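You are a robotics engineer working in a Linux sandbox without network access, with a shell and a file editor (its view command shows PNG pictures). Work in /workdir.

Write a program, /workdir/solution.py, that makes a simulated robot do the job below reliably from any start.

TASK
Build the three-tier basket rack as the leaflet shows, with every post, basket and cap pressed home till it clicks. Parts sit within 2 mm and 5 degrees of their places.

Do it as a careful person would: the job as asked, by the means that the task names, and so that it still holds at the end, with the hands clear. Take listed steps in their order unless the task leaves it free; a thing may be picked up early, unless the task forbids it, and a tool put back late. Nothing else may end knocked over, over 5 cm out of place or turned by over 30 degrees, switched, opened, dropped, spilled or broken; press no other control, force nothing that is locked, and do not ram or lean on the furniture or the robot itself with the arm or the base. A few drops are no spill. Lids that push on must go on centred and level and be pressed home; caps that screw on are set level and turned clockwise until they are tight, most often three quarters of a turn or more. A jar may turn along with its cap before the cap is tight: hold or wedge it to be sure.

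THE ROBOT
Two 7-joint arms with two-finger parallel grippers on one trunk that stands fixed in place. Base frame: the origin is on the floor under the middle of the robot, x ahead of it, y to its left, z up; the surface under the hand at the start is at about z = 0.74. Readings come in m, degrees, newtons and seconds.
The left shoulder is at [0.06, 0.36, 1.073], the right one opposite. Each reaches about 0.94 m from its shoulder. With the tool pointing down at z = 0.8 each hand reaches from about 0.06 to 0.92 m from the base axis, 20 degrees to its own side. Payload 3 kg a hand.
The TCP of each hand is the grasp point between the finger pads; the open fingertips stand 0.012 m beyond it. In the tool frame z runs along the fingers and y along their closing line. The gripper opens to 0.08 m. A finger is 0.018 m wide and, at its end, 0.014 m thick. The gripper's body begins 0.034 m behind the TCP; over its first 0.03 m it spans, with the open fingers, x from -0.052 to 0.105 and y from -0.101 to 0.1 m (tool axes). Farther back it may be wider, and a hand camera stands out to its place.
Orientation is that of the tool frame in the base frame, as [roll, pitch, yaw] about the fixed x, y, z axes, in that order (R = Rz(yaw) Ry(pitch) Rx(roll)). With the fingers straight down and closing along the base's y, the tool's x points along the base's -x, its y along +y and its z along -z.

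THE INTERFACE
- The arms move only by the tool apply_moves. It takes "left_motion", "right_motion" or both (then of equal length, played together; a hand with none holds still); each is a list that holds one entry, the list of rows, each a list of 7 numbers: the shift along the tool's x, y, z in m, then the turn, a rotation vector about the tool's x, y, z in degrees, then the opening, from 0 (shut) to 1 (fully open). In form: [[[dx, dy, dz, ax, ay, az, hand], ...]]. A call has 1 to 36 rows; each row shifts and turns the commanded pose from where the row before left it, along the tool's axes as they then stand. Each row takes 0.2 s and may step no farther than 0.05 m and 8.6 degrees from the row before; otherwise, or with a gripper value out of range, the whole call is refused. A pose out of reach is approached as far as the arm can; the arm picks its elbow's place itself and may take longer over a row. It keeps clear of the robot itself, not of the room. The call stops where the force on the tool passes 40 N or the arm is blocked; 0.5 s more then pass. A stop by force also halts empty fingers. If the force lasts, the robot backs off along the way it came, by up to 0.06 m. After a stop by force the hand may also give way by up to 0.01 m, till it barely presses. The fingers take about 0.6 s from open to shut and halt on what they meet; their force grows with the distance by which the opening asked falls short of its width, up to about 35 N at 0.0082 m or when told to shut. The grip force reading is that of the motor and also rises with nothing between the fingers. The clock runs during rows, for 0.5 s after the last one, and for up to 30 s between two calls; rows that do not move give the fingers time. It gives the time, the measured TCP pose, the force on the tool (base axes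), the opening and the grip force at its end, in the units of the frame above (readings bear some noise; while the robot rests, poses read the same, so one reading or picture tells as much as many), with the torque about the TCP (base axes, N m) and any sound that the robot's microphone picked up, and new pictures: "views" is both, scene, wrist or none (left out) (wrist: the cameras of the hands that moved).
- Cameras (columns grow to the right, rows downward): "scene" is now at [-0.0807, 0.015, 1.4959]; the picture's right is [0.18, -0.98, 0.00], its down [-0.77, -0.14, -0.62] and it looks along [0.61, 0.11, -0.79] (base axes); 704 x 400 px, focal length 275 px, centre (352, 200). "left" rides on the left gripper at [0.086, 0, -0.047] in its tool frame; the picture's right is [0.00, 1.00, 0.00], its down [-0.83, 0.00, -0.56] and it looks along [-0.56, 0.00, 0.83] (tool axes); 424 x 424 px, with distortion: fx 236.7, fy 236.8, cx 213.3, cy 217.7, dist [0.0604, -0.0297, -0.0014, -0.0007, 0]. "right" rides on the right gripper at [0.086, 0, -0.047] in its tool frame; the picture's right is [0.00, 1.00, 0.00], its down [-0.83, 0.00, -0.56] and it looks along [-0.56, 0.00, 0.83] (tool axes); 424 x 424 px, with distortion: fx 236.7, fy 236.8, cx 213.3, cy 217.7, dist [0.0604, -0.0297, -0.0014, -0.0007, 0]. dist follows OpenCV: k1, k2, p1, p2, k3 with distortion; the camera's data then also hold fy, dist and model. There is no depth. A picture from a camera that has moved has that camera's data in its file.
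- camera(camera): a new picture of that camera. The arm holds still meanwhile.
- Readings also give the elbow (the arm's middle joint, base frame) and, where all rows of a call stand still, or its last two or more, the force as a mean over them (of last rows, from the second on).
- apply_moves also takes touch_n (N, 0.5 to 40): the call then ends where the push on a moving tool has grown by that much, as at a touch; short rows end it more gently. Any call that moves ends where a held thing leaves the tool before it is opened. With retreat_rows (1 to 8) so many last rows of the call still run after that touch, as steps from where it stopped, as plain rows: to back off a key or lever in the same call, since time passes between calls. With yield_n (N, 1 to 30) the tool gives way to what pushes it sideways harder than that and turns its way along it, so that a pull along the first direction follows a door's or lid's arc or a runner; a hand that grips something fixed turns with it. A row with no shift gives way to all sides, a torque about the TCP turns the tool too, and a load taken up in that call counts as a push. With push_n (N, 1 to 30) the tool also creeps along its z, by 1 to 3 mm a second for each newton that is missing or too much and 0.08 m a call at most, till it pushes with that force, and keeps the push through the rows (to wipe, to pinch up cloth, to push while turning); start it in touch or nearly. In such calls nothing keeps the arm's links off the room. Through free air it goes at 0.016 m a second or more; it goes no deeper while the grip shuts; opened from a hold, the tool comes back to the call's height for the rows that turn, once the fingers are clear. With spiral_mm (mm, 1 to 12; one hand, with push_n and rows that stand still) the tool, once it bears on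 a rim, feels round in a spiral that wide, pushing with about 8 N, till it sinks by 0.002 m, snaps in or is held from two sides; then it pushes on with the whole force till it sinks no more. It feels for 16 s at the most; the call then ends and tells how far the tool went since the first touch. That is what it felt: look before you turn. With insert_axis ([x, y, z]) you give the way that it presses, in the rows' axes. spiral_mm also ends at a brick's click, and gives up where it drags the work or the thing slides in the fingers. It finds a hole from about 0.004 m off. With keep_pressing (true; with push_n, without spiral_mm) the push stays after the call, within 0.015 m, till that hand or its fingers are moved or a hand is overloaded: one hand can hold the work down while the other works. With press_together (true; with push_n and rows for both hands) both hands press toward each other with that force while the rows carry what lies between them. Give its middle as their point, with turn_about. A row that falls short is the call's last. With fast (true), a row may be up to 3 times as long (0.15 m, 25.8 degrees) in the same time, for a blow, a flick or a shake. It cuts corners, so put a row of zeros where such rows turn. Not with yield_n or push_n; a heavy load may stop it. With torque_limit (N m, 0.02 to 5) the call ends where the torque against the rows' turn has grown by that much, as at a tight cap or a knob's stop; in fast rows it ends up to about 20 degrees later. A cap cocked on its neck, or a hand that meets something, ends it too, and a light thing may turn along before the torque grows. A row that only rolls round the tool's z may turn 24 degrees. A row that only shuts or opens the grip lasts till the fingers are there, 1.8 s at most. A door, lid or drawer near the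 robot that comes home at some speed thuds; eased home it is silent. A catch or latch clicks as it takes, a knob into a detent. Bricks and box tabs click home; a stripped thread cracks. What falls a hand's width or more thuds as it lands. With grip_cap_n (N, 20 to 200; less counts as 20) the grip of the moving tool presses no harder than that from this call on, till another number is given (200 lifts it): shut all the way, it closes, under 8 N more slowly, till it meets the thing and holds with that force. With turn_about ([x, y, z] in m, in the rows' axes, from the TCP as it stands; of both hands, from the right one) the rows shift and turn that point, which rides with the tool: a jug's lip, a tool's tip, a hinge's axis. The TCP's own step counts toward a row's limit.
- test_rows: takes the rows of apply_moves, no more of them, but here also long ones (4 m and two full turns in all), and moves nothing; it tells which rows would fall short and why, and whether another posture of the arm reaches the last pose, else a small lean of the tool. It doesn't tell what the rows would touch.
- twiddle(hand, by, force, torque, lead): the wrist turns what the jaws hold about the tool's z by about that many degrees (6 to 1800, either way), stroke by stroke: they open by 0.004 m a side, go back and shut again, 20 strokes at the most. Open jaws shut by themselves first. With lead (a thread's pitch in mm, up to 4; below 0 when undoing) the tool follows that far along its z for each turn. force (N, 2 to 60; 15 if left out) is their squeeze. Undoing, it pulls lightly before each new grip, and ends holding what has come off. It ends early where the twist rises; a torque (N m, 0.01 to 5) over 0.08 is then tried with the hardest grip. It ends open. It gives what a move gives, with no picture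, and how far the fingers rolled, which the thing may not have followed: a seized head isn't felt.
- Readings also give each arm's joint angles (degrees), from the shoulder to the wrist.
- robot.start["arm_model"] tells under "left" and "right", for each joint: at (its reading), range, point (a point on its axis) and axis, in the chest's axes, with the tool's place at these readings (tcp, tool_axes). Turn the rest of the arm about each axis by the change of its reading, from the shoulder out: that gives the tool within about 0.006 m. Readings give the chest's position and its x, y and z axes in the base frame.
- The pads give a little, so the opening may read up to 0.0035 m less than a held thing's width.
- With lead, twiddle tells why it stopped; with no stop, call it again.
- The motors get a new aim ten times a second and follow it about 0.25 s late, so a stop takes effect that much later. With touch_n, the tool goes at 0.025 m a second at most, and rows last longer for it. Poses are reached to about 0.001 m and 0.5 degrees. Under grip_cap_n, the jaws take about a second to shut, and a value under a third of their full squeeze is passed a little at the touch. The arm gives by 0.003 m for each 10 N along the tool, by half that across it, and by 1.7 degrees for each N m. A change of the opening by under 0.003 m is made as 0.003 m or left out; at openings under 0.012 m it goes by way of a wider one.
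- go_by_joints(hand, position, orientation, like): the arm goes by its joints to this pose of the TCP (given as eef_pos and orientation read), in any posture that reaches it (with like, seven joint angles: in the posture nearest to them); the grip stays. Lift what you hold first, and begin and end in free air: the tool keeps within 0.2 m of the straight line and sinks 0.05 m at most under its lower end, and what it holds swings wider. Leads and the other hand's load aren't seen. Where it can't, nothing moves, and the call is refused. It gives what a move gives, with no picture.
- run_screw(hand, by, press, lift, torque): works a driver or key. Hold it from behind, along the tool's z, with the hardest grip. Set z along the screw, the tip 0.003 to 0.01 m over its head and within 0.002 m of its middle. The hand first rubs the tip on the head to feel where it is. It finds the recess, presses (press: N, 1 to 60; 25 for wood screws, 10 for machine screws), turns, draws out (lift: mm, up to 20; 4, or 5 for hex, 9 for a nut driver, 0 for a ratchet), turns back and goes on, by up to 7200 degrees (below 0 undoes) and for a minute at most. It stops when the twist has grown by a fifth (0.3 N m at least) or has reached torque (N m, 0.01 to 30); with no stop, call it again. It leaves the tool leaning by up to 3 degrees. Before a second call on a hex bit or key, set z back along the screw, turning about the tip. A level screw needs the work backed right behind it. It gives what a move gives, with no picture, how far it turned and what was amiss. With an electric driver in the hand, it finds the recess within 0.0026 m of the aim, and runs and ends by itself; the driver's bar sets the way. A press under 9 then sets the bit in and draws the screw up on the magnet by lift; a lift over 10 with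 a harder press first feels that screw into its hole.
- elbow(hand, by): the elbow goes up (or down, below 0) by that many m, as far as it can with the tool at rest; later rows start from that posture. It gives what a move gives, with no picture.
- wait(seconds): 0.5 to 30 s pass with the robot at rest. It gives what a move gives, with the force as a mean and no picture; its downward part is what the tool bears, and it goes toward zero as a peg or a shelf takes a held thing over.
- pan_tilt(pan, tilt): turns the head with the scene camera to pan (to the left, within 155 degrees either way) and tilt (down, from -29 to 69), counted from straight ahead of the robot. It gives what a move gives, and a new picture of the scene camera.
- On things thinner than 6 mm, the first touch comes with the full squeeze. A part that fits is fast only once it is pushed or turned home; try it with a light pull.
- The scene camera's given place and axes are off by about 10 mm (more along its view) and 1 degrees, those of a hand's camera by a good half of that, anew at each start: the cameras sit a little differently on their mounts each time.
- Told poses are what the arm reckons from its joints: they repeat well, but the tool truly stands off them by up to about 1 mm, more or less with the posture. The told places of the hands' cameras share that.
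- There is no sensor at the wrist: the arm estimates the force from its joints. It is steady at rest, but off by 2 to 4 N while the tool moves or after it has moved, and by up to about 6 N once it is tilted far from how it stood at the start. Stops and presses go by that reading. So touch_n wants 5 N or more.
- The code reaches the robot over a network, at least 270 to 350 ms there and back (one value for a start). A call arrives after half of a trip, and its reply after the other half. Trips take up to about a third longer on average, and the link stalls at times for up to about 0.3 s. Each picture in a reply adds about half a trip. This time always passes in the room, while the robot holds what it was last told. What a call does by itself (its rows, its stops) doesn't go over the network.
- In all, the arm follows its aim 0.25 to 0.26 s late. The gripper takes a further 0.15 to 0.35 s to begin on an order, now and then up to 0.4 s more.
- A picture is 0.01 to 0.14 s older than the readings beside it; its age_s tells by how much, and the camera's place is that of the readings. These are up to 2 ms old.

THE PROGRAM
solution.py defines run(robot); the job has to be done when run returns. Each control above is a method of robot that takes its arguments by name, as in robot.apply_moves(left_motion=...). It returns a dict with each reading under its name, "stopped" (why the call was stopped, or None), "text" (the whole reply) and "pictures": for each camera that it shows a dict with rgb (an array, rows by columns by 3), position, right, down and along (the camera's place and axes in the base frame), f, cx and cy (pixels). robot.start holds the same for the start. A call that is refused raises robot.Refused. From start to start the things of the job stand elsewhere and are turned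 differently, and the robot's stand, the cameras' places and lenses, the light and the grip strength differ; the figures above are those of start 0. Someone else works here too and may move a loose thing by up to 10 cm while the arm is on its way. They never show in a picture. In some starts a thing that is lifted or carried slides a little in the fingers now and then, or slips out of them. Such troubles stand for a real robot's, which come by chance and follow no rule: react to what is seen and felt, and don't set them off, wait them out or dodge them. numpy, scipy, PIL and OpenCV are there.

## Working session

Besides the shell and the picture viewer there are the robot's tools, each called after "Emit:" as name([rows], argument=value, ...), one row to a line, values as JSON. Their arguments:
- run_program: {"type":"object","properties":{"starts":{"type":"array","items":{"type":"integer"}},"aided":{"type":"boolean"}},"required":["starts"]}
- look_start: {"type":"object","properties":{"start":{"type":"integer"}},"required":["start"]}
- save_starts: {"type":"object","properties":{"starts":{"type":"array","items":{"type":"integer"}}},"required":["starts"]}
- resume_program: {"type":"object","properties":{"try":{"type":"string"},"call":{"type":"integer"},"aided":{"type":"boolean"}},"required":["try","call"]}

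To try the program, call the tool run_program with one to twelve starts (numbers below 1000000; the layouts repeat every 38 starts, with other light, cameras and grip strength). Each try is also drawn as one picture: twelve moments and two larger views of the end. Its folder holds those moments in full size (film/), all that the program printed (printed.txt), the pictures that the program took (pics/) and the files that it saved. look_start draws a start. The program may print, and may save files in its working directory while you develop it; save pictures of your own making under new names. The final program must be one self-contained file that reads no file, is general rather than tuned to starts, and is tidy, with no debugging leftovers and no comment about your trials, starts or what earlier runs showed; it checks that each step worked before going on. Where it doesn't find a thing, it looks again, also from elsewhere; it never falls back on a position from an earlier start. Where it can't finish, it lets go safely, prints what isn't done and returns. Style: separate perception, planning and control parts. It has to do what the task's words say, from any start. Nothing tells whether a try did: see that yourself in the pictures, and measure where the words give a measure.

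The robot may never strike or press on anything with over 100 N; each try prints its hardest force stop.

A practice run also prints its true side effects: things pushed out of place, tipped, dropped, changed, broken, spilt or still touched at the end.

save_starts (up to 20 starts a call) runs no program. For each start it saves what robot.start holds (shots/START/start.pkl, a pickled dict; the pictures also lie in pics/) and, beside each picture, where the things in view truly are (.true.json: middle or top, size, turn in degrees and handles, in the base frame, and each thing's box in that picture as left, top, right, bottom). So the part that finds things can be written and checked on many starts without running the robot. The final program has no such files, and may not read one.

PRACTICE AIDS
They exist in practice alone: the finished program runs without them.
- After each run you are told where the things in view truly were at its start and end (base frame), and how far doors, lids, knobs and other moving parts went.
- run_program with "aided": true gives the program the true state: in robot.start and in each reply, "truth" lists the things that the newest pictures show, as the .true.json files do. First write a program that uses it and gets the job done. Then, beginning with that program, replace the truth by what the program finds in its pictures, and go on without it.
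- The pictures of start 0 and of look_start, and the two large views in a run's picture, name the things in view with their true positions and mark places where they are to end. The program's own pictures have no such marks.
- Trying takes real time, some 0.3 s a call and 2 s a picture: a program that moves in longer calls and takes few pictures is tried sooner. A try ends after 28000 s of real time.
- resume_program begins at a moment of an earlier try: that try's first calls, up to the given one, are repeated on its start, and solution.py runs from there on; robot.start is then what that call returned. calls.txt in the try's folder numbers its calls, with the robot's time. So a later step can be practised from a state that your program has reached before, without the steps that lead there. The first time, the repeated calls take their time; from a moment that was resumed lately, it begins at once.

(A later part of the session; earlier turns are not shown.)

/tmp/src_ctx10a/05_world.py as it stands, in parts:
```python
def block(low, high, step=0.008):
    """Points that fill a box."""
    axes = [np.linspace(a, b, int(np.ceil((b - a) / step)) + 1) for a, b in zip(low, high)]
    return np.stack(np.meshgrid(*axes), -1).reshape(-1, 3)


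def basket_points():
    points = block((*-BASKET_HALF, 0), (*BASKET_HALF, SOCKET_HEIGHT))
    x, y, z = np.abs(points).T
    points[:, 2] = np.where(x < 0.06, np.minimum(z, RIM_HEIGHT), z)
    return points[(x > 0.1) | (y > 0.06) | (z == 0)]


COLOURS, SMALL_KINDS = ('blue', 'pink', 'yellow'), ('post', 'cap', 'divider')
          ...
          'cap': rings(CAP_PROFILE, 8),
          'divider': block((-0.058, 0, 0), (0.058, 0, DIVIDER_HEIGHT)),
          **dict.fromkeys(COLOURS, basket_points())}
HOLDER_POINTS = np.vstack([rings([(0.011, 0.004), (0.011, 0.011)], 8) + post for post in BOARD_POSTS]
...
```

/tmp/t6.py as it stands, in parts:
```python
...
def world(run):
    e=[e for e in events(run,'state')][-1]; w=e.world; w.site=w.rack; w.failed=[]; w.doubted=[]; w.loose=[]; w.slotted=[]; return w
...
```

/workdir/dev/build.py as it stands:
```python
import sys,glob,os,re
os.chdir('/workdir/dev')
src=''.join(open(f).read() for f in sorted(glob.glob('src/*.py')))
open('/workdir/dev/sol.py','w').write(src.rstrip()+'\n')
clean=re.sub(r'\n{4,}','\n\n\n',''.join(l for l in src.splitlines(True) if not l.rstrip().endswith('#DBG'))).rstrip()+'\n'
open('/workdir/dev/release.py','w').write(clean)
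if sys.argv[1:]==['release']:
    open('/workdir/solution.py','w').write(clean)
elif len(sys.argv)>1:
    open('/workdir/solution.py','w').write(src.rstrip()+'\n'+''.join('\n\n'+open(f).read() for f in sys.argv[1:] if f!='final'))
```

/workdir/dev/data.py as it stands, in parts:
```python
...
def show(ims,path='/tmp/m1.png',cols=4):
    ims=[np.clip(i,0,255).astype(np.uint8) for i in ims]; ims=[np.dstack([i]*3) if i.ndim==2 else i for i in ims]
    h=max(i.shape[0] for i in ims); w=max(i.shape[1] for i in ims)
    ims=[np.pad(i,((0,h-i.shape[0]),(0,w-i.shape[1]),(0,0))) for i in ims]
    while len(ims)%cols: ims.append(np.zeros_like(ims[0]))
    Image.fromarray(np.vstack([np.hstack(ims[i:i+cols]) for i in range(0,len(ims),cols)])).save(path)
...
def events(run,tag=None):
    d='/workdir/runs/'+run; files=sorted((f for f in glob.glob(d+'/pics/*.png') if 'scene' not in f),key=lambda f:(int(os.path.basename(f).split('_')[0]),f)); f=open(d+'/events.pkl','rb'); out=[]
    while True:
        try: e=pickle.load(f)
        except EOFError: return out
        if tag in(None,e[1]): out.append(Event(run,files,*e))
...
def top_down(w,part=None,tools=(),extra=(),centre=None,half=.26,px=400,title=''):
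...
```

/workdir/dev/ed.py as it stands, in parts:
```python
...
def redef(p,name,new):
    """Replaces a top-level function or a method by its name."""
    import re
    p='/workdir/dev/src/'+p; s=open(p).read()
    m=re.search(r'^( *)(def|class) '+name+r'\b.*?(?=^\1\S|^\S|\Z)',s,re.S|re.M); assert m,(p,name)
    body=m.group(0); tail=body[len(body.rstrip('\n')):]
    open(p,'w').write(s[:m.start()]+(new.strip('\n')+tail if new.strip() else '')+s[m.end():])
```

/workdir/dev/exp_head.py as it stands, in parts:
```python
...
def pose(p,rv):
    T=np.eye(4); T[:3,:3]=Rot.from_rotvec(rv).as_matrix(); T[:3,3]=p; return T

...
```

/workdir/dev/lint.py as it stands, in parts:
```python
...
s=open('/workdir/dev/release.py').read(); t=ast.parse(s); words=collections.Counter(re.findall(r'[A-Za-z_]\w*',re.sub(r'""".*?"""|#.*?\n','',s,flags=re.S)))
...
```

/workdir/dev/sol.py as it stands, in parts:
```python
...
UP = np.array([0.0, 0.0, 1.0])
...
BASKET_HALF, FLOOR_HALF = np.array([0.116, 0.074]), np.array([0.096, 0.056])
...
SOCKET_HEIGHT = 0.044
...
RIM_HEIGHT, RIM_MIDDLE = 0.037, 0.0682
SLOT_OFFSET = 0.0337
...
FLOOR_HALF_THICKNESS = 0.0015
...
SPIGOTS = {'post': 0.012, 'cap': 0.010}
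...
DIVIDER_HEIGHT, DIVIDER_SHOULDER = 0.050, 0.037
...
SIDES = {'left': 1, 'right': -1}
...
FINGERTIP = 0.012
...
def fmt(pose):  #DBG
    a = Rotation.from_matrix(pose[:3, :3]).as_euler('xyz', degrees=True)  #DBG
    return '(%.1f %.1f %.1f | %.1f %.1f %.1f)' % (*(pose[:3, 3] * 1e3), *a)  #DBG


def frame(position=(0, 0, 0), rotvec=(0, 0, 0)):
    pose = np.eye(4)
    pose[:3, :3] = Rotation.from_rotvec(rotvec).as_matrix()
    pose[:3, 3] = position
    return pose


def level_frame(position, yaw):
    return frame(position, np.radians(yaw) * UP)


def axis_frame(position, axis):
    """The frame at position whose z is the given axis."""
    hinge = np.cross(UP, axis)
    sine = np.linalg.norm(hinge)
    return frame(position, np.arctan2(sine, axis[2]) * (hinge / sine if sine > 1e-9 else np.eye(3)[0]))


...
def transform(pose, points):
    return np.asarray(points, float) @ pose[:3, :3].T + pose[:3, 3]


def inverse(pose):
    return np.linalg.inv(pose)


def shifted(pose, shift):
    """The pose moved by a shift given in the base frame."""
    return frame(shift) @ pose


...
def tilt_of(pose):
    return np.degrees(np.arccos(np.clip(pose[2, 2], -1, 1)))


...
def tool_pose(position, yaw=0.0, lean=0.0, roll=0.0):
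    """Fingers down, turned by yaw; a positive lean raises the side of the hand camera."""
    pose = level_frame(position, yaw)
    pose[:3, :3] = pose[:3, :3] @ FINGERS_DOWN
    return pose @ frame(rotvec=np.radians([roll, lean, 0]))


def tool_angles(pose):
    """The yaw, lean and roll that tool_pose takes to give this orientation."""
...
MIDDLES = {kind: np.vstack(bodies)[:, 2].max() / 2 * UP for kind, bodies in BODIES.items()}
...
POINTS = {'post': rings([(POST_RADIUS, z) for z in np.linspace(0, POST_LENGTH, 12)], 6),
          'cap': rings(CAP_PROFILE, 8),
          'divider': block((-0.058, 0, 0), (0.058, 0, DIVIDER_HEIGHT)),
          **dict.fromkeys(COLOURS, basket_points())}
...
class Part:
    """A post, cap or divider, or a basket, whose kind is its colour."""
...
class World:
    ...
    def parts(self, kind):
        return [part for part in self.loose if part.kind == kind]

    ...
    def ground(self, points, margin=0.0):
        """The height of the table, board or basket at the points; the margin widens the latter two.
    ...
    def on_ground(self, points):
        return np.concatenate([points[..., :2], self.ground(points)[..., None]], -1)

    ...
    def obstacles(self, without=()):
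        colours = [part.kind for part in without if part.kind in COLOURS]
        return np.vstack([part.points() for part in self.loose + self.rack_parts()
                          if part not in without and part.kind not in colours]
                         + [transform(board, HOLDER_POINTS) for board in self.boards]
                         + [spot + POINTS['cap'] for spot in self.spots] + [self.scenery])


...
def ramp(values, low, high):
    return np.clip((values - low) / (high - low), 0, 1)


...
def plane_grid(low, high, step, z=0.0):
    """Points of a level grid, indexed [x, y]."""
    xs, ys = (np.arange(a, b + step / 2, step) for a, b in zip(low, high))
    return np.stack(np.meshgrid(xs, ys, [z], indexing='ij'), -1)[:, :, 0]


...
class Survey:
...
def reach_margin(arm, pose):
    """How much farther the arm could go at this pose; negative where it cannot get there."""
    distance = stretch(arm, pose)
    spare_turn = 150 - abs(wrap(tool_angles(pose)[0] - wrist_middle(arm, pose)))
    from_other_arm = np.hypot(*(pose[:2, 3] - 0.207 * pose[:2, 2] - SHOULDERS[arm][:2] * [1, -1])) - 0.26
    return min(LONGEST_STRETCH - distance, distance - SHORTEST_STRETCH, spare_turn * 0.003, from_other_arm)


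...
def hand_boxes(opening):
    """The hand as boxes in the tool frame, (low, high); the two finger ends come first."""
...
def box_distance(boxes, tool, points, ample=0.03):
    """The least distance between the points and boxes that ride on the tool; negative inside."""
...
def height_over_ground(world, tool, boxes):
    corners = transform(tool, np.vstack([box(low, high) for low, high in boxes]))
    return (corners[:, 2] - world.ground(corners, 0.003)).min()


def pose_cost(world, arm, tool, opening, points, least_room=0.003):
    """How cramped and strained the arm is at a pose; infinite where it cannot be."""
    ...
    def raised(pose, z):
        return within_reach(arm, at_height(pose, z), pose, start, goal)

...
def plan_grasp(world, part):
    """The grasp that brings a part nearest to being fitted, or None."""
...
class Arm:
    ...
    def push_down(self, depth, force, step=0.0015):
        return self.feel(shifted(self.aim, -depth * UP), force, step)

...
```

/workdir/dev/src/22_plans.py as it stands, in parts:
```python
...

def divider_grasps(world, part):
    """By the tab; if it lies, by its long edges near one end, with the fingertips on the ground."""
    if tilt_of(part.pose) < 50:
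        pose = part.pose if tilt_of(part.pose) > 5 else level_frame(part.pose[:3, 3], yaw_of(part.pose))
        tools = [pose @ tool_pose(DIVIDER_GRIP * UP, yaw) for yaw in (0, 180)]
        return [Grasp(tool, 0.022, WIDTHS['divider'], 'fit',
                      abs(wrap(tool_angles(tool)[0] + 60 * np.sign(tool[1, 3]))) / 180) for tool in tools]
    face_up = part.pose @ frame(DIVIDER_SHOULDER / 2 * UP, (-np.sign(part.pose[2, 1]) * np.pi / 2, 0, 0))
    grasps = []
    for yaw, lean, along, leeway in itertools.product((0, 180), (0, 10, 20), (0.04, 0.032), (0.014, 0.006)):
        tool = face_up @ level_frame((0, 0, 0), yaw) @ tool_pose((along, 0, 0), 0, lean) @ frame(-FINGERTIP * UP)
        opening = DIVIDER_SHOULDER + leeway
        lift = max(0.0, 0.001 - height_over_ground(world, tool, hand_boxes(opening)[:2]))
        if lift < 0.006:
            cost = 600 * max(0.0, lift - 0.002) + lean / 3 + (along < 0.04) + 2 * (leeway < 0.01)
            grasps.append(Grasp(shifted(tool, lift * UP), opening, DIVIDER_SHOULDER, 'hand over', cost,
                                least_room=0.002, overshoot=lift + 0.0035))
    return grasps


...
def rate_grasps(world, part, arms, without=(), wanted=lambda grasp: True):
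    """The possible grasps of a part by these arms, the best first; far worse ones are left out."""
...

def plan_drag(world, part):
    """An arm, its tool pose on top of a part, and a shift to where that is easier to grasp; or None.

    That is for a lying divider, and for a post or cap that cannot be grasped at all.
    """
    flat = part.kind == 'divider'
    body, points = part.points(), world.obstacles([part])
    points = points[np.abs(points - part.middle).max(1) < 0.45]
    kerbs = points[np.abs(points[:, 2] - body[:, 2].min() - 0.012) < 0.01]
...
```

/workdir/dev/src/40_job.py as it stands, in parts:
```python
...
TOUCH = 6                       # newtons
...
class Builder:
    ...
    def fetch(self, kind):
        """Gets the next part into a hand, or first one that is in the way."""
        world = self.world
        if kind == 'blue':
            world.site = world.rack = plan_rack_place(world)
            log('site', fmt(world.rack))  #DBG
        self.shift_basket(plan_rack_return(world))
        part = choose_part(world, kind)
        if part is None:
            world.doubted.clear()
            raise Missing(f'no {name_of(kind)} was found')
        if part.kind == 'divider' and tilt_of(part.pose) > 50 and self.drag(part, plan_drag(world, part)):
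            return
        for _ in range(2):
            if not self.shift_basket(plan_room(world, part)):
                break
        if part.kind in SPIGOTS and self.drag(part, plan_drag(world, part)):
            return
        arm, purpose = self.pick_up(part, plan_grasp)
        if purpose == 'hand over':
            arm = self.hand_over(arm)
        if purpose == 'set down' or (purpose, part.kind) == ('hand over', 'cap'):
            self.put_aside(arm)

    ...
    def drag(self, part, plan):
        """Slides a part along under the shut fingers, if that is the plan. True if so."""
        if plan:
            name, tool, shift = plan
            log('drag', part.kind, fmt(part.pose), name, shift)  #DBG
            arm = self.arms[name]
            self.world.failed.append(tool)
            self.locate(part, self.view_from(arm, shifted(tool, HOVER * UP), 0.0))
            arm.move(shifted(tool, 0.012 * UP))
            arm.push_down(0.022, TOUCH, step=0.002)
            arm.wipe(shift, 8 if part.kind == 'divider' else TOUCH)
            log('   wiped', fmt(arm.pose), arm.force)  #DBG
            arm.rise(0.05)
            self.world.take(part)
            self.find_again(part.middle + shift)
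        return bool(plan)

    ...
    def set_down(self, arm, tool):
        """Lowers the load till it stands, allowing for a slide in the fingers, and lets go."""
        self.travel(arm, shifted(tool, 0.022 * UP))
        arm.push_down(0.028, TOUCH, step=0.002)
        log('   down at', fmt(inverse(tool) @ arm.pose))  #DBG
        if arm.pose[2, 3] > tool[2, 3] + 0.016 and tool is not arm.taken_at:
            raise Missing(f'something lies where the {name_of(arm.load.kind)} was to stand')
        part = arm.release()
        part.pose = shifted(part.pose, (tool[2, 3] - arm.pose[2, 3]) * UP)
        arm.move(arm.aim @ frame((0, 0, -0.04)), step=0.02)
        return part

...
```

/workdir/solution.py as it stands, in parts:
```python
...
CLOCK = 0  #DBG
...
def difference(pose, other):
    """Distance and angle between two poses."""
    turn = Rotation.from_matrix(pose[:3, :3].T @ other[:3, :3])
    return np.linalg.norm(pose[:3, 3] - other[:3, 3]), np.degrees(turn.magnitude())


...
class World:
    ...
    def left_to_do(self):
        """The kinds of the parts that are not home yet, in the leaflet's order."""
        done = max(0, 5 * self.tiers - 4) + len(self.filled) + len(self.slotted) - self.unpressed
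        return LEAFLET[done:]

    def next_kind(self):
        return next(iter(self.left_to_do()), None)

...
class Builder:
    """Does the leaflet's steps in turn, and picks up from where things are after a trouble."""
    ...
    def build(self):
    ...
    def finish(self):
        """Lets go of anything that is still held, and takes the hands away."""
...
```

```bash
cd /workdir/dev; cat resume.py; cat injres; for s in 310 327 331; do echo == $s; grep "INJECT divider\|divider', \|stock\|drag\|wiped" ../runs/047_start$s/log.txt | tail -22 | head -8 | cut -c1-150; done; grep -n "def fit_fallen" -A42 src/12_parts.py
```

```text
"""resume.py RUN CLOCK [experiment.py] [call]: writes a solution.py that takes up the state dumped last before CLOCK."""
import sys,pickle,base64,subprocess,zlib
run,clock=sys.argv[1],float(sys.argv[2]); f=open(f'/workdir/runs/{run}/events.pkl','rb'); best=None
while True:
    try: e=pickle.load(f)
    except EOFError: break
    if e[1]=='state' and e[0]<=clock+.6: best=e
calls=[l.split() for l in open(f'/workdir/runs/{run}/calls.txt') if l[0].isdigit() or l.lstrip()[:1].isdigit()]
call=min((c for c in calls if c[3]!='camera'),key=lambda c:abs(float(c[1])-best[0]))
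body=open(sys.argv[3]).read() if len(sys.argv)>3 and sys.argv[3]!='-' else 'def experiment(b, robot):\n    b.build(); b.finish(); print("left", b.world.left_to_do())\n'
open('/tmp/tail.py','w').write(f'''import base64,zlib
STATE=pickle.loads(zlib.decompress(base64.b64decode("{base64.b64encode(zlib.compress(pickle.dumps(best[3]))).decode()}")))
def unplain(x):
    if isinstance(x,list): return [unplain(i) for i in x]
    if isinstance(x,tuple) and len(x)==2 and x[0] in('World','Part'):
        cls={{'World':World,'Part':Part}}[x[0]]; return cls(**{{k:unplain(v) for k,v in x[1].items() if k in cls.__dataclass_fields__}})
    return x
{body}
def run(robot):
    robot.start.setdefault('pictures',{{}})
    b=Builder(robot); b.world=unplain(STATE['world']); b.surveyed=STATE['surveyed']; b.calibrated=set(SIDES); b.surveys=1; b.first_views=[]
    for n,(mount,load,gap,aim,opening) in STATE['arms'].items():
        a=b.arms[n]; a.mount,a.load,a.held_gap,a.opening=mount,unplain(load),gap,opening; a.taken_at=shifted(aim,-.025*UP)
        if difference(aim,a.pose)[0]<.002: a.aim=aim
    experiment(b,robot)
''')
subprocess.run(['python3','/workdir/dev/build.py','/tmp/tail.py'])
print('state at',best[0],'-> call',call[:4])
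#!/bin/bash
# injres RUN CLOCK SEED 'HAZARD' 'MOST' STOP
cd /workdir/dev; (echo "SEED, HAZARD, DROP_MOST, STOP_AT = $3, $4, $5, ${6:-None}"; cat inject_resume.txt) > /tmp/exp.py; python3 resume.py $1 $2 /tmp/exp.py
== 310
  161 stock {'post': 8, 'cap': 4, 'divider': 2, 'blue': 1, 'pink': 1, 'yellow': 1}
  732 stock {'post': 0, 'cap': 3, 'divider': 2, 'blue': 0, 'pink': 0, 'yellow': 0}
  839 stock {'post': 0, 'cap': 3, 'divider': 2, 'blue': 0, 'pink': 0, 'yellow': 0}
 1156 stock {'post': 0, 'cap': 1, 'divider': 2, 'blue': 0, 'pink': 0, 'yellow': 0}
 1207 INJECT divider [0.524 0.174 0.95 ]
 1269    spot [0.513 0.168 0.749] ('divider', '(488.7 212.6 752.0 | 72.5 -0.2 90.7)')
 1269 stock {'post': 0, 'cap': 0, 'divider': 2, 'blue': 0, 'pink': 0, 'yellow': 0}
 1410    spot [0.516 0.168 0.749] ('divider', '(488.4 212.8 751.8 | 72.4 0.3 90.6)')
== 327
  157 stock {'post': 8, 'cap': 4, 'divider': 2, 'blue': 1, 'pink': 1, 'yellow': 1}
  754 stock {'post': 0, 'cap': 4, 'divider': 2, 'blue': 0, 'pink': 0, 'yellow': 0}
  986 stock {'post': 0, 'cap': 1, 'divider': 2, 'blue': 0, 'pink': 0, 'yellow': 0}
 1151 INJECT divider [ 0.652 -0.078  1.054]
 1212    spot [ 0.63 -0.12  0.74] ('divider', '(637.5 -78.8 740.6 | 76.7 -0.1 -0.1)')
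 1212 stock {'post': 0, 'cap': 0, 'divider': 2, 'blue': 0, 'pink': 0, 'yellow': 0}
 1389    spot [ 0.642 -0.117  0.74 ] ('divider', '(637.7 -78.6 741.8 | 78.0 -0.5 -0.1)')
 1389 stock {'post': 0, 'cap': 0, 'divider': 1, 'blue': 0, 'pink': 0, 'yellow': 0}
== 331
  170 stock {'post': 8, 'cap': 4, 'divider': 2, 'blue': 1, 'pink': 1, 'yellow': 1}
  278 stock {'post': 8, 'cap': 4, 'divider': 2, 'blue': 1, 'pink': 1, 'yellow': 1}
  966 stock {'post': 0, 'cap': 3, 'divider': 2, 'blue': 0, 'pink': 0, 'yellow': 0}
 1172 stock {'post': 0, 'cap': 1, 'divider': 2, 'blue': 0, 'pink': 0, 'yellow': 0}
 1418 INJECT divider [ 0.699 -0.044  1.042]
 1480    spot [ 0.69  -0.03   0.927] ('divider', '(668.3 -47.7 928.9 | 91.7 0.5 114.3)')
 1480 stock {'post': 0, 'cap': 0, 'divider': 1, 'blue': 0, 'pink': 0, 'yellow': 0}
 1537    spot [ 0.687 -0.03   0.927] ('divider', '(668.1 -47.8 929.4 | 91.8 0.1 114.5)')
192:def fit_fallen(views, kind, spot, surfaces):
193-    """The best fit of a dropped post or divider that covers the spot: (quality, pose)."""
194-    choices = []
195-    extent = POINTS[kind] if kind == 'post' else block((-0.058, -0.012, 0), (0.058, 0.012, DIVIDER_HEIGHT), 0.006)
196-    for surface in surfaces:
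197-        for pose in fallen_poses(kind, np.r_[spot[:2], surface]):
198-            shifts = 0.006 * np.unique(np.round((spot - transform(pose, extent)) * [1, 1, 0] / 0.006), axis=0)
199-            scores = contrast(views, kind, pose, shifts, depths=(6,))
200-            choices.append((scores.max(), shifted(pose, shifts[scores.argmax()])))
201-    starts = [pose for _, pose in sorted(choices, key=lambda choice: -choice[0])[:4]]
202-    if kind == 'post':
203-        starts += [end_for_end('post', pose) for pose in starts if tilt_of(pose) > 45]
204-    doubts = (0.004, 0.004, 0.004, 5, 5, 0.01 if kind == 'post' else 5)
205-    fits = [fit_outline(views, kind, pose, doubts, reaches=(8, 5, 3, 2, 2)) for pose in starts]
206-    fits = [(share + contrast(views, kind, pose)[0], pose) for pose, share in fits]
207-    log('   fallen fits', kind, [(round(float(q), 2), round(tilt_of(p)), round(np.degrees(np.arctan2(p[1, 2], p[0, 2])))) for q, p in fits])  #DBG
208-    quality, pose = max(fits, key=first)
209-    standing = tilt_of(pose) < 10
210-    return quality, at_height(pose, min(surfaces, key=lambda z: abs(z - pose[2, 3]))) if standing else pose
211-
212-
213-def follow(view, kind, pose):
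214-    """The pose of a resting part after a small shift, or None if it is no longer there."""
215-    doubts, fits = (0.001, 0.001, 0.0004, 1, 1, 0.01), []
216-    for shape, enough in [(kind, 0.4)] + [('cap top', 0.7)] * bool(kind == 'cap' and tilt_of(pose) < 15):
217-        start = best_shift([view], shape, pose, 0.006, 0.001)[1]
218-        fits.append((enough, *fit_outline([view], shape, start, doubts, reaches=(3, 2))))
219-    fits.append((0.55, *fit_outline([view], kind, pose, doubts, reaches=(5, 3, 2), sign=end_of_smooth)))
220-    log('   follow', [(round(share, 2), (found[:3, 3] - pose[:3, 3]).round(4)) for _, found, share in fits])  #DBG
221-    surplus, found = max(((share - enough, found) for enough, found, share in fits), key=first)
222-    return found if surplus > 0 else None
223-
224-
225-def move_grid(**reaches):
226-    """All moves (three shifts, three turns in degrees) within (reach, step) on the named axes."""
227-    ranges = [reaches.get(axis, (0, 1)) for axis in ('x', 'y', 'z', 'roll', 'pitch', 'yaw')]
228-    return np.array(list(itertools.product(*(np.arange(-reach, reach + step / 2, step) for reach, step in ranges))))
229-
230-
231-def best_move(view, kind, pose, hinge, moves, doubts):
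232-    """Of small moves in the frame `hinge`, the pose with the clearest outline."""
233-    anchors, normals = outline(view, kind, pose)
234-    if len(anchors) < 10:
```

```bash
cd /workdir/dev; ./pe <<'EOF'
sub('22_plans.py', '''            cost = 600 * max(0.0, lift - 0.002) + lean / 3 + (along < 0.04) + 2 * (leeway < 0.01)
''', '''            cost = 600 * max(0.0, lift - 0.002) + lean / 3 + (along < 0.04) + 2 * (leeway < 0.01) \\
                + 12 * (lift > 0 and is_propped(part))              # the lower finger would pass over its edge
''')
sub('22_plans.py', '''def divider_grasps(world, part):''', '''def is_propped(part):
    """Whether a part is a lying divider with one of its long edges raised."""
    return part.kind == 'divider' and 6 < abs(tilt_of(part.pose) - 90) < 40


def divider_grasps(world, part):''')
redef('22_plans.py', 'plan_drag', '''def dragged(world, part, shift):
    """A part after it was slid along; a propped divider has then come to lie flat."""
    if not is_propped(part) or not shift.any():
        return Part(part.kind, shifted(part.pose, shift))
    face = part.pose[:3, 1] * np.sign(part.pose[2, 1])
    middle = world.on_ground(part.middle + shift) + 0.001 * UP
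    return Part(part.kind, frame(middle) @ inverse(axis_frame(part.middle, face)) @ part.pose)


def free_drags(world, part, points):
    """Level shifts by which a part can be slid. A propped divider rides over what is below its raised edge."""
    flat, body = part.kind == 'divider', part.points()
    kerbs = points[np.abs(points[:, 2] - body[:, 2].min() - 0.012) < 0.01]
    half_size = np.ptp(POINTS[part.kind], axis=0) / 2 + [0, flat, 0]
    uphill = is_propped(part) * np.sign(part.pose[2, 2]) * part.pose[:3, 2]

    def room(pose):
        return np.minimum((np.abs(transform(inverse(pose), kerbs) - MIDDLES[part.kind]) - half_size).max(1), 0.01)

    def is_free(shift):
        way, end = np.outer((0.25, 0.5, 0.75, 1), shift), dragged(world, part, shift)
        passed = (uphill @ shift > 0.85 * np.linalg.norm(shift)) & (kerbs[:, 2] < body[:, 2].max() - 0.002)
        over_ground = body[:, 2] - world.ground(body + way[:, None])
        lies_flat = np.ptp(world.ground(end.points(), 0.003)) < 0.002 and room(end.pose).min(initial=1.0) > 0.002
        return all(((room(shifted(part.pose, step)) > room(part.pose) - 0.001) | passed).all() for step in way) \\
            and -0.003 < over_ground.min() and over_ground.max() < 0.03 and (lies_flat or not is_propped(part)) \\
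            and end.middle[0] > world.front_edge + 0.015

    reach, step = (0.12, 0.012) if flat else (0.04, 0.02)
    return filter(is_free, plane_grid((-reach, -reach), (reach, reach), step).reshape(-1, 3))


def plan_drag(world, part):
    """An arm, its tool pose on top of a part, and a shift to where that is easier to grasp; or None.

    That is for a lying divider, and for a post or cap that cannot be grasped at all.
    """
    body, points = part.points(), world.obstacles([part])
    points = points[np.abs(points - part.middle).max(1) < 0.45]
    top = np.r_[part.middle[:2], body[:, 2].max() + FINGERTIP]

    def cost_after(shift):
        grasps = rate_grasps(world, dragged(world, part, shift), SIDES, [part])
        failures = sum(np.linalg.norm(tool[:3, 3] - part.middle - shift) < 0.05 for tool in world.failed)
        overhang = ramp(world.front_edge - (body + shift)[:, 0].min(), -0.015, 0.015) * shift.any()
        return grasps[0].cost + 2 * failures + 10 * np.linalg.norm(shift) + 6 * overhang if grasps else np.inf

    def strain(arm, tool, shift):
        return (sum(pose_cost(world, arm, shifted(tool, u * shift), 0.0, points, 0.001) for u in (0, 0.5, 1))
                + abs(tool_angles(tool)[0]) / 180 + 200 * np.linalg.norm(tool[:3, 3] - top))

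    cost_to_beat = cost_after(np.zeros(3)) - 2.5
    if cost_to_beat < (0 if part.kind == 'divider' else np.inf):
        return None
    for cost, shift in sorted(((cost_after(shift), shift) for shift in free_drags(world, part, points)), key=first)[:20]:
        tools = [tool_pose(top + ahead * shift, yaw) for yaw in np.arange(-180, 180, 30) for ahead in (0, 0.12)]
        least, arm, tool = min(((strain(arm, tool, shift), arm, tool) for arm in SIDES for tool in tools), key=first)
        if cost < cost_to_beat and np.isfinite(least):
            return arm, tool, shift
    return None
''')
sub('40_job.py', "arm.push_down(0.022, TOUCH, step=0.002)\n            arm.wipe", "arm.push_down(0.028, TOUCH, step=0.002)\n            arm.wipe")
EOF
cat > a.py <<'EOF'
from data import *
ims=[]
for run,t0 in (('047_start310',1260),('047_start316',1860),('047_start327',1200),('047_start331',1470)):
    ev=[e for e in events(run,'state') if e.clock>t0 and e.surveyed and any(tilt_of(p.pose)>50 for p in e.world.parts('divider'))]
    w=ev[0].world; w.site=w.rack; part=[p for p in w.parts('divider') if tilt_of(p.pose)>50][0]
    t=time.time(); pl=plan_drag(w,part)
    print(run,ev[0].clock,fmt(part.pose),is_propped(part),pl and (pl[0],tool_angles(pl[1]).round(),pl[2]),round(time.time()-t,1))
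    ims.append(top_down(w,part,[(pl[1],0)] if pl else [],[dragged(w,part,pl[2]).points()] if pl else [],half=.2,px=424))
    if pl: print(fmt(dragged(w,part,pl[2]).pose))
show(ims)
EOF
./py -W ignore a.py; python3 lint.py
```

```text
047_start310 1268.6 (488.7 212.6 752.0 | 72.5 -0.2 90.7) True ('left', array([0., 0., 0.]), array([0.096, 0.024, 0.   ])) 1.2
(583.5 236.6 749.9 | 90.0 0.0 90.7)
047_start316 1908.4 (455.5 308.6 753.0 | 72.2 -0.3 91.2) True ('left', array([0., 0., 0.]), array([0.084, 0.024, 0.   ])) 1.4
(538.3 332.5 750.3 | 90.0 0.0 91.1)
047_start327 1212.5 (637.5 -78.8 740.6 | 76.7 -0.1 -0.1) True None 0.3
047_start331 1479.6 (668.3 -47.7 928.9 | 91.7 0.5 114.3) False None 0.2
unused []
unused local basket_grasps {'world'}
3042 lines; 1 over 120; max 121
```

View /tmp/m1.png

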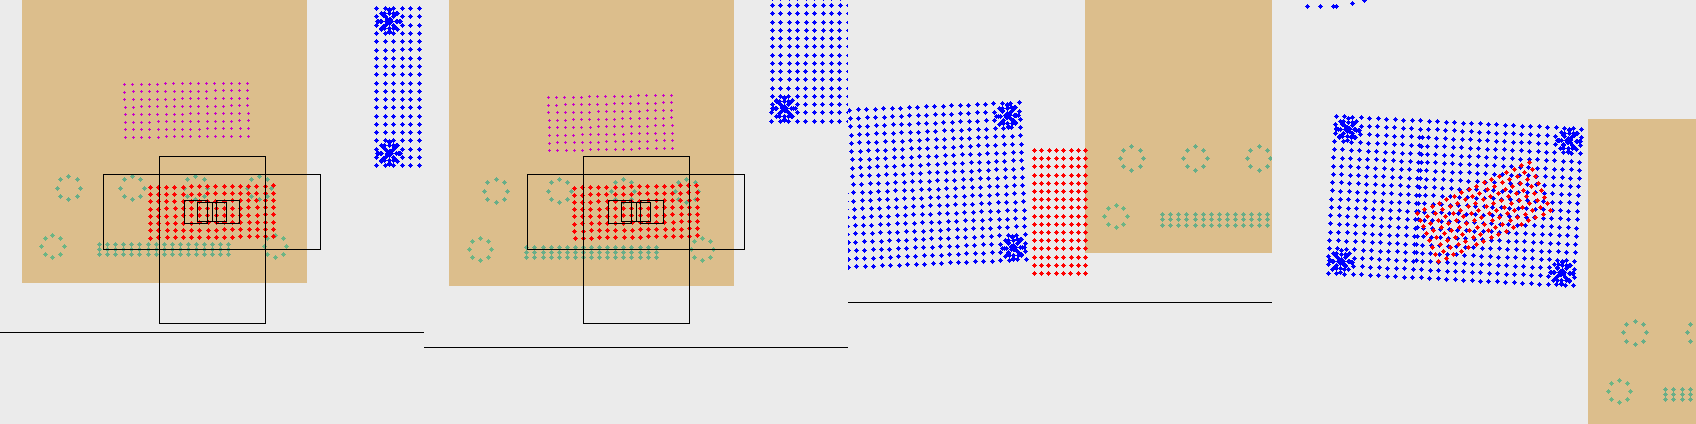

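```bash
cd /workdir/dev; ./pe <<'EOF'
sub('40_job.py', '''        if part.kind == 'divider' and tilt_of(part.pose) > 50 and self.drag(part, plan_drag(world, part)):
            return
''', '''        lies_flat = part.kind == 'divider' and tilt_of(part.pose) > 50
        if lies_flat and self.drag(part, plan_drag(world, part)):
            return
''')
sub('40_job.py', "if part.kind in SPIGOTS and self.drag(", "if (lies_flat or part.kind in SPIGOTS) and self.drag(")
sub('22_plans.py', '''    for cost, shift in sorted(((cost_after(shift), shift) for shift in free_drags(world, part, points)), key=first)[:20]:
''', '''    choices = [(cost_after(shift), shift) for shift in free_drags(world, part, points)]
    for cost, shift in sorted(choices, key=first)[:20]:
''')
EOF
cat > a.py <<'EOF'
from data import *
ev=[e for e in events('047_start327','state') if e.clock>1200 and e.surveyed and any(tilt_of(p.pose)>50 for p in e.world.parts('divider'))]
for e in ev[:5]:
    w=e.world; w.site=w.rack; part=[p for p in w.parts('divider') if tilt_of(p.pose)>50][0]; pl=plan_drag(w,part)
    print(e.clock,fmt(w.rack),len(w.slotted),pl and (pl[0],tool_angles(pl[1]).round(),pl[2]))
e=[e for e in events('047_start331','state') if e.clock>1470 and e.surveyed][0]
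w=e.world; w.site=w.rack; part=w.parts('divider')[0]; print(fmt(inverse(w.rack)@part.pose),(inverse(w.rack)@np.r_[part.middle,1]),w.slotted)
pts=w.obstacles([part])
def why(part):
  gs=divider_grasps(w,part); print(len(gs))
  for g in gs:
    b=hand_boxes(g.opening); print(tool_angles(inverse(w.rack)@g.tool).round(),g.opening,(inverse(w.rack)@g.tool)[:3,3].round(3),[round(box_distance(b[i:i+1],g.tool,pts)*1e3) for i in range(7)],round(height_over_ground(w,g.tool,b[2:])*1e3),[round(reach_margin(a,g.tool),2) for a in SIDES])
why(part)
print(len(list(free_drags(w,part,pts))))
for slotted in ([],w.slotted):
  w.slotted=slotted; res=collections.Counter()
  for yaw in (0,15,30,45,60,75,90):
    n=0;ok=0
    for x,y in itertools.product(np.arange(-.07,.071,.01),np.arange(-.04,.041,.01)):
        p=Part('divider',w.rack@level_frame((x,y,.0025),yaw)@frame(rotvec=(np.pi/2,0,0))@frame(-MIDDLES['divider']))
        loc=transform(inverse(w.rack),p.points())
        if (np.abs(loc[:,:2])>FLOOR_HALF+.004).any() or (slotted and (loc[:,0]*slotted[0]).max()>SLOT_OFFSET): continue
        n+=1; ok+=bool(rate_grasps(w,p,SIDES,[part]))
    print(slotted,yaw,n,ok)
EOF
./py -W ignore a.py
```

```text
1212.5 (661.5 47.9 925.7 | 0.0 0.0 -87.5) 0 None
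1240.0 (661.5 47.9 925.7 | 0.0 0.0 -87.5) 0 None
1278.8 (663.2 46.2 925.7 | 0.0 0.0 -87.2) 1 None
1388.8 (820.6 49.7 925.7 | 0.0 0.0 -87.4) 1 ('right', array([0., 0., 0.]), array([0.012, 0.012, 0.   ]))
1529.8 (818.7 66.0 925.7 | 0.0 0.0 -87.4) 1 ('right', array([0., 0., 0.]), array([-0.   ,  0.048,  0.   ]))
(39.4 -31.0 3.7 | 91.7 0.5 -152.8) [ 0.028  -0.0088  0.0029  1.    ] [-1]
24
[-153.    1.   -2.] 0.051 [-0.005 -0.033  0.016] [-2, 3, -6, -2, -4, -3, 30] 8 [np.float64(-0.06), np.float64(0.08)]
[-153.    1.   -2.] 0.043 [-0.005 -0.033  0.016] [-2, 3, -6, -2, -5, -3, 30] 8 [np.float64(-0.06), np.float64(0.08)]
[-153.    1.   -2.] 0.051 [ 0.002 -0.029  0.016] [-1, 3, -6, 2, -4, -3, 30] 8 [np.float64(-0.06), np.float64(0.08)]
[-153.    1.   -2.] 0.043 [ 0.002 -0.029  0.016] [2, 3, -6, 5, -5, -3, 30] 8 [np.float64(-0.06), np.float64(0.08)]
[-153.   11.   -2.] 0.051 [-0.007 -0.034  0.017] [-4, 0, -6, -7, -6, -6, 30] 26 [np.float64(-0.06), np.float64(0.07)]
[-153.   11.   -2.] 0.043 [-0.007 -0.034  0.017] [-2, 3, -6, -5, -6, -6, 30] 26 [np.float64(-0.06), np.float64(0.07)]
[-153.   11.   -2.] 0.051 [ 0.    -0.03   0.017] [-2, 3, -6, -2, -6, -7, 30] 26 [np.float64(-0.06), np.float64(0.07)]
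[-153.   11.   -2.] 0.043 [ 0.    -0.03   0.017] [2, 3, -6, -2, -6, -8, 30] 26 [np.float64(-0.06), np.float64(0.07)]
[-152.   21.   -2.] 0.051 [-0.009 -0.035  0.018] [-5, -1, -5, -8, -9, -9, 30] 24 [np.float64(-0.06), np.float64(0.06)]
[-152.   21.   -2.] 0.043 [-0.009 -0.035  0.018] [-2, 0, -5, -8, -9, -9, 30] 24 [np.float64(-0.06), np.float64(0.06)]
[-152.   21.   -2.] 0.051 [-0.001 -0.031  0.018] [-2, 3, -5, -6, -10, -11, 30] 24 [np.float64(-0.06), np.float64(0.07)]
[-152.   21.   -2.] 0.043 [-0.001 -0.031  0.018] [1, 3, -7, -3, -11, -12, 30] 24 [np.float64(-0.06), np.float64(0.07)]
[27. -1.  2.] 0.051 [0.066 0.004 0.016] [3, 5, 11, 9, -6, -4, 30] 27 [np.float64(0.01), np.float64(0.05)]
[27. -1.  2.] 0.043 [0.066 0.004 0.016] [3, 4, 15, 11, -6, -4, 30] 27 [np.float64(0.01), np.float64(0.05)]
[27. -1.  2.] 0.051 [0.059 0.    0.016] [3, 5, 15, 16, -6, -4, 30] 27 [np.float64(0.02), np.float64(0.04)]
[27. -1.  2.] 0.043 [0.059 0.    0.016] [3, 4, 18, 18, -6, -4, 30] 27 [np.float64(0.02), np.float64(0.04)]
[27.  9.  2.] 0.051 [0.068 0.005 0.017] [3, 5, 9, 4, -5, -10, 30] 6 [np.float64(-0.02), np.float64(0.05)]
[27.  9.  2.] 0.043 [0.068 0.005 0.017] [3, 4, 12, 5, -5, -10, 30] 6 [np.float64(-0.02), np.float64(0.05)]
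[27.  9.  2.] 0.051 [0.061 0.001 0.017] [3, 5, 12, 10, -6, -2, 30] 26 [np.float64(-0.02), np.float64(0.04)]
[27.  9.  2.] 0.043 [0.061 0.001 0.017] [3, 5, 15, 12, -6, -2, 30] 26 [np.float64(-0.02), np.float64(0.04)]
[27. 19.  2.] 0.051 [0.07  0.006 0.018] [3, 5, 5, -2, -5, -18, 30] 3 [np.float64(-0.06), np.float64(0.05)]
[27. 19.  2.] 0.043 [0.07  0.006 0.018] [3, 4, 8, 0, -5, -18, 30] 4 [np.float64(-0.06), np.float64(0.05)]
[27. 19.  2.] 0.051 [0.063 0.002 0.018] [3, 5, 10, 4, -6, -13, 30] 4 [np.float64(-0.05), np.float64(0.04)]
[27. 19.  2.] 0.043 [0.063 0.002 0.018] [3, 5, 12, 6, -6, -13, 30] 4 [np.float64(-0.05), np.float64(0.04)]
0
[] 0 63 0
[] 15 35 0
[] 30 7 0
[] 45 9 0
[] 60 0 0
[] 75 0 0
[] 90 15 0
[-1] 0 14 0
[-1] 15 5 0
[-1] 30 1 0
[-1] 45 2 0
[-1] 60 0 0
[-1] 75 0 0
[-1] 90 8 0
```

```bash
cd /workdir/dev; cat src/04_shapes.py; grep -n "POINTS\[" src/*.py | cut -c1-150
```

```text
# ======================================================================================
# Geometry: shapes, and what is known about the table
# ======================================================================================

def box(low, high):
    return np.array(list(itertools.product(*zip(low, high))), float)


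def rings(profile, count=24):
    angles = np.arange(count) * 2 * np.pi / count
    return np.array([(r * np.cos(a), r * np.sin(a), z) for r, z in profile for a in angles])


def plate(*edges):
    """A thin upright plate through the given (half width, height) edges."""
    return np.array([(x * half, y, z) for half, z in edges for x in (1, -1) for y in (0.001, -0.001)])


BASKET_CORNERS = np.pad(box(-BASKET_HALF, BASKET_HALF), ((0, 0), (0, 1)))
BASKET_HULL = np.vstack([box((-0.116, -0.068, 0.026), (0.116, 0.068, SOCKET_HEIGHT)),
                         box((-0.110, -0.074, 0.026), (0.110, 0.074, SOCKET_HEIGHT)),
                         box((*-FLOOR_HALF, -0.001), (*FLOOR_HALF, 0.0))])

# The two convex pieces of each part. Of a cap in the shade, only the top may stand out.
BODIES = {'post': [rings(POST_PROFILE[:2]), rings(POST_PROFILE[2:])],
          'cap': [rings(CAP_PROFILE[:2]), rings(CAP_PROFILE[2:])],
          'cap in ring': [rings([(0.0105, 0), (0.0105, 0.006)]), rings(CAP_PROFILE[2:])],
          'cap top': [rings(CAP_PROFILE[3:]), rings(CAP_PROFILE[4:])],
          'divider': [plate((0.0525, 0), (0.058, DIVIDER_SHOULDER)),
                      plate((0.022, DIVIDER_SHOULDER), (0.016, DIVIDER_HEIGHT))]}
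MIDDLES = {kind: np.vstack(bodies)[:, 2].max() / 2 * UP for kind, bodies in BODIES.items()}


src/05_world.py:48:        return transform(self.pose, POINTS[self.kind])
src/05_world.py:228:                         + [spot + POINTS['cap'] for spot in self.spots] + [self.scenery])
src/12_parts.py:195:    extent = POINTS[kind] if kind == 'post' else block((-0.058, -0.012, 0), (0.058, 0.012, DIVIDER_HEIGHT), 0.006)
src/22_plans.py:312:    half_size = np.ptp(POINTS[part.kind], axis=0) / 2 + [0, flat, 0]
```

```bash
cd /workdir/dev; ./pe <<'EOF'
redef('05_world.py','basket_points','''def basket_points():
    """Points that fill a basket's walls and rim, and line the underside of its floor."""
    points = block((*-BASKET_HALF, -FLOOR_HALF_THICKNESS), (*BASKET_HALF, SOCKET_HEIGHT))
    (x, y), z = np.abs(points[:, :2]).T, points[:, 2].copy()
    points[:, 2] = np.where(x < 0.06, np.minimum(z, RIM_HEIGHT), z)
    return points[(x > 0.1) | (y > 0.06) | (z < 0)]
''')
sub('05_world.py', '''          'divider': block((-0.058, 0, 0), (0.058, 0, DIVIDER_HEIGHT)),
''', '''          'divider': np.vstack([block((-0.058, 0, 0), (0.058, 0, DIVIDER_SHOULDER)),
                                block((-0.02, 0, DIVIDER_HEIGHT - 0.006), (0.02, 0, DIVIDER_HEIGHT))]),
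''')
EOF
cat > a.py <<'EOF'
from data import *
e=[e for e in events('047_start331','state') if e.clock>1470 and e.surveyed][0]
w=e.world; w.site=w.rack; part=w.parts('divider')[0]
print(plan_grasp(w,part),plan_drag(w,part))
for slotted in ([],w.slotted):
  w.slotted=slotted
  for yaw in (0,15,30,45,90):
    n=0;ok=0;dr=0
    for x,y in itertools.product(np.arange(-.07,.071,.014),np.arange(-.04,.041,.01)):
        p=Part('divider',w.rack@level_frame((x,y,.0025),yaw)@frame(rotvec=(np.pi/2,0,0))@frame(-MIDDLES['divider']))
        loc=transform(inverse(w.rack),p.points())
        if (np.abs(loc[:,:2])>FLOOR_HALF+.004).any() or (slotted and (loc[:,0]*slotted[0]).max()>SLOT_OFFSET): continue
        w.loose=[p]
        n+=1; g=bool(rate_grasps(w,p,SIDES)); ok+=g; dr+=(not g) and bool(plan_drag(w,p))
    print(slotted,yaw,n,ok,dr)
EOF
./py -W ignore a.py
```

```text
None None
[] 0 49 16 33
[] 15 30 20 10
[] 30 18 6 10
[] 45 12 3 0
[] 90 11 0 0
[-1] 0 14 0 0
[-1] 15 0 0 0
[-1] 30 3 0 0
[-1] 45 4 0 0
[-1] 90 6 0 0
```

```bash
cd /workdir/dev; cat > multi.py <<'EOF'
"""multi.py RUN:CLOCK[:STOPKIND] ...: a solution.py that takes up whichever of these states it is resumed at."""
import sys,pickle,base64,subprocess,zlib
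S=[]
for a in sys.argv[1:]:
    run,clock,*stop=a.split(':'); f=open(f'/workdir/runs/{run}/events.pkl','rb'); best=None
    while True:
        try: e=pickle.load(f)
        except EOFError: break
        if e[1]=='state' and e[0]<=float(clock)+.9: best=e
    calls=[l.split() for l in open(f'/workdir/runs/{run}/calls.txt') if l.lstrip()[:1].isdigit()]
    call=min((c for c in calls if c[3]!='camera'),key=lambda c:abs(float(c[1])-best[0]))
    S.append((best[0],best[3],stop and stop[0])); print(run,'state at',best[0],'-> call',call[:4])
open('/tmp/tail.py','w').write(f'''import base64,zlib
STATES=pickle.loads(zlib.decompress(base64.b64decode("{base64.b64encode(zlib.compress(pickle.dumps(S))).decode()}")))
def unplain(x):
    if isinstance(x,list): return [unplain(i) for i in x]
    if isinstance(x,tuple) and len(x)==2 and x[0] in('World','Part'):
        cls={{'World':World,'Part':Part}}[x[0]]; return cls(**{{k:unplain(v) for k,v in x[1].items() if k in cls.__dataclass_fields__}})
    return x
class Stop(Exception): pass
def run(robot):
    robot.start.setdefault('pictures',{{}})
    _,STATE,stop=min(STATES,key=lambda s:abs(s[0]-robot.start['clock']))
    b=Builder(robot); b.world=unplain(STATE['world']); b.surveyed=STATE['surveyed']; b.calibrated=set(SIDES); b.surveys=1; b.first_views=[]
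    for n,(mount,load,gap,aim,opening) in STATE['arms'].items():
        a=b.arms[n]; a.mount,a.load,a.held_gap,a.opening=mount,unplain(load),gap,opening; a.taken_at=shifted(aim,-.025*UP)
        if difference(aim,a.pose)[0]<.002: a.aim=aim
    step=b.next_step
    def next_step():
        if b.world.next_kind()==stop: raise Stop
        step()
    b.next_step=next_step
    with contextlib.suppress(Stop): b.build()
    b.finish(); print("left", b.world.left_to_do())
''')
subprocess.run(['python3','/workdir/dev/build.py','/tmp/tail.py'])
EOF
python3 multi.py 048_start365:485:yellow 047_start310:1268 048_start346:1095; python3 lint.py
```

```text
048_start365 state at 484.8 -> call ['329', '484.8', 's', 'apply_moves']
047_start310 state at 1268.6 -> call ['828', '1268.6', 's', 'apply_moves']
048_start346 state at 1094.8 -> call ['732', '1094.8', 's', 'apply_moves']
unused []
unused local basket_grasps {'world'}
3046 lines; 0 over 120; max 120
```

Emit:
resume_program(try="048_start365", call=329)

```text
start 365: the program ran to its end; ended at 712 s after 135 calls; force stops 0; side effects: none; picture: runs/049_start365/film.png
truly, at the start (base frame, m): footed blue basket middle [0.705, 0.076, 0.767], turned -13.0 degrees; white basket divider middle [0.655, 0.347, 0.774], turned -87.0 degrees; white basket divider middle [0.63, -0.262, 0.774], turned -91.0 degrees; pink basket middle [0.855, 0.332, 0.772], turned 92.0 degrees; yellow basket middle [0.89, -0.23, 0.772], turned 2.0 degrees; grey post middle [0.708, 0.44, 0.793], turned 93.0 degrees; grey post middle [0.711, 0.38, 0.793], turned 93.0 degrees; grey post middle [0.714, 0.32, 0.793], turned 93.0 degrees; grey post middle [0.717, 0.26, 0.793], turned 93.0 degrees; grey post middle [0.689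, -0.173, 0.793], turned 89.0 degrees; grey post middle [0.688, -0.233, 0.793], turned 89.0 degrees; grey post middle [0.687, -0.293, 0.793], turned 89.0 degrees; grey post middle [0.687, -0.353, 0.793], turned 89.0 degrees; grey dome cap middle [0.589, 0.478, 0.752], turned 130.0 degrees; grey dome cap middle [0.587, 0.364, 0.752], turned 161.0 degrees; grey dome cap middle [0.666, -0.059, 0.752], turned 41.0 degrees
truly, at the end (base frame, m): footed blue basket middle [0.672, 0.049, 0.767], turned -90.0 degrees; white basket divider middle [0.655, 0.347, 0.774], turned -87.0 degrees; white basket divider middle [0.63, -0.262, 0.774], turned -91.0 degrees; pink basket middle [0.672, 0.049, 0.859], turned 90.0 degrees; yellow basket middle [0.89, -0.23, 0.772], turned 2.0 degrees; grey post middle [0.734, 0.153, 0.914], turned 73.0 degrees; grey post middle [0.61, 0.153, 0.914], turned 43.0 degrees; grey post middle [0.61, 0.153, 0.826], turned 104.0 degrees; grey post middle [0.734, 0.153, 0.826], turned 102.0 degrees; grey post middle [0.733, -0.055, 0.826], turned 109.0 degrees; grey post middle [0.609, -0.055, 0.914], turned 108.0 degrees; grey post middle [0.733, -0.055, 0.914], turned 154.0 degrees; grey post middle [0.609, -0.055, 0.826], turned 154.0 degrees; grey dome cap middle [0.589, 0.478, 0.752], turned 130.0 degrees; grey dome cap middle [0.587, 0.364, 0.752], turned 161.0 degrees; grey dome cap middle [0.663, -0.45, 0.752], turned 86.0 degrees
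left ['yellow', 'cap', 'cap', 'cap', 'cap', 'divider', 'divider']
```

Emit:
resume_program(try="047_start310", call=828)

```text
start 310: the program ran to its end; ended at 1623 s after 196 calls; force stops 0; side effects: none; picture: runs/050_start310/film.png
truly, at the start (base frame, m): footed blue basket middle [0.672, -0.058, 0.767], turned -162.0 degrees; white basket divider middle [0.482, 0.255, 0.774], turned -90.0 degrees; white basket divider middle [0.482, -0.355, 0.774], turned -90.0 degrees; pink basket middle [0.734, 0.269, 0.772], turned 48.0 degrees; yellow basket middle [0.718, -0.4, 0.772], turned -77.0 degrees; grey post middle [0.54, 0.345, 0.793], turned 90.0 degrees; grey post middle [0.54, 0.285, 0.793], turned 90.0 degrees; grey post middle [0.54, 0.225, 0.793], turned 90.0 degrees; grey post middle [0.54, 0.165, 0.793], turned 90.0 degrees; grey post middle [0.54, -0.265, 0.793], turned 90.0 degrees; grey post middle [0.54, -0.325, 0.793], turned 90.0 degrees; grey post middle [0.54, -0.385, 0.793], turned 90.0 degrees; grey post middle [0.54, -0.445, 0.793], turned 90.0 degrees; grey dome cap middle [0.437, 0.13, 0.752], turned 9.0 degrees; grey dome cap middle [0.424, 0.221, 0.753], turned -128.0 degrees; grey dome cap middle [0.461, -0.122, 0.752], turned -170.0 degrees
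truly, at the end (base frame, m): footed blue basket middle [0.632, -0.057, 0.767], turned -90.0 degrees; white basket divider middle [0.633, -0.023, 0.952], turned 0.0 degrees; white basket divider middle [0.631, -0.091, 0.952], turned -180.0 degrees; pink basket middle [0.632, -0.057, 0.859], turned 90.0 degrees; yellow basket middle [0.632, -0.057, 0.947], turned -90.0 degrees; grey post middle [0.57, 0.047, 0.826], turned 114.0 degrees; grey post middle [0.57, 0.047, 0.914], turned 69.0 degrees; grey post middle [0.694, 0.047, 0.914], turned 115.0 degrees; grey post middle [0.693, -0.161, 0.826], turned 155.0 degrees; grey post middle [0.569, -0.161, 0.914], turned 109.0 degrees; grey post middle [0.693, -0.161, 0.914], turned 155.0 degrees; grey post middle [0.569, -0.161, 0.826], turned 110.0 degrees; grey dome cap middle [0.694, 0.047, 0.972], turned -60.0 degrees; grey dome cap middle [0.57, 0.047, 0.972], turned -124.0 degrees; grey dome cap middle [0.693, -0.161, 0.972], turned -150.0 degrees; grey dome cap middle [0.569, -0.161, 0.972], turned -170.0 degrees
left []
```

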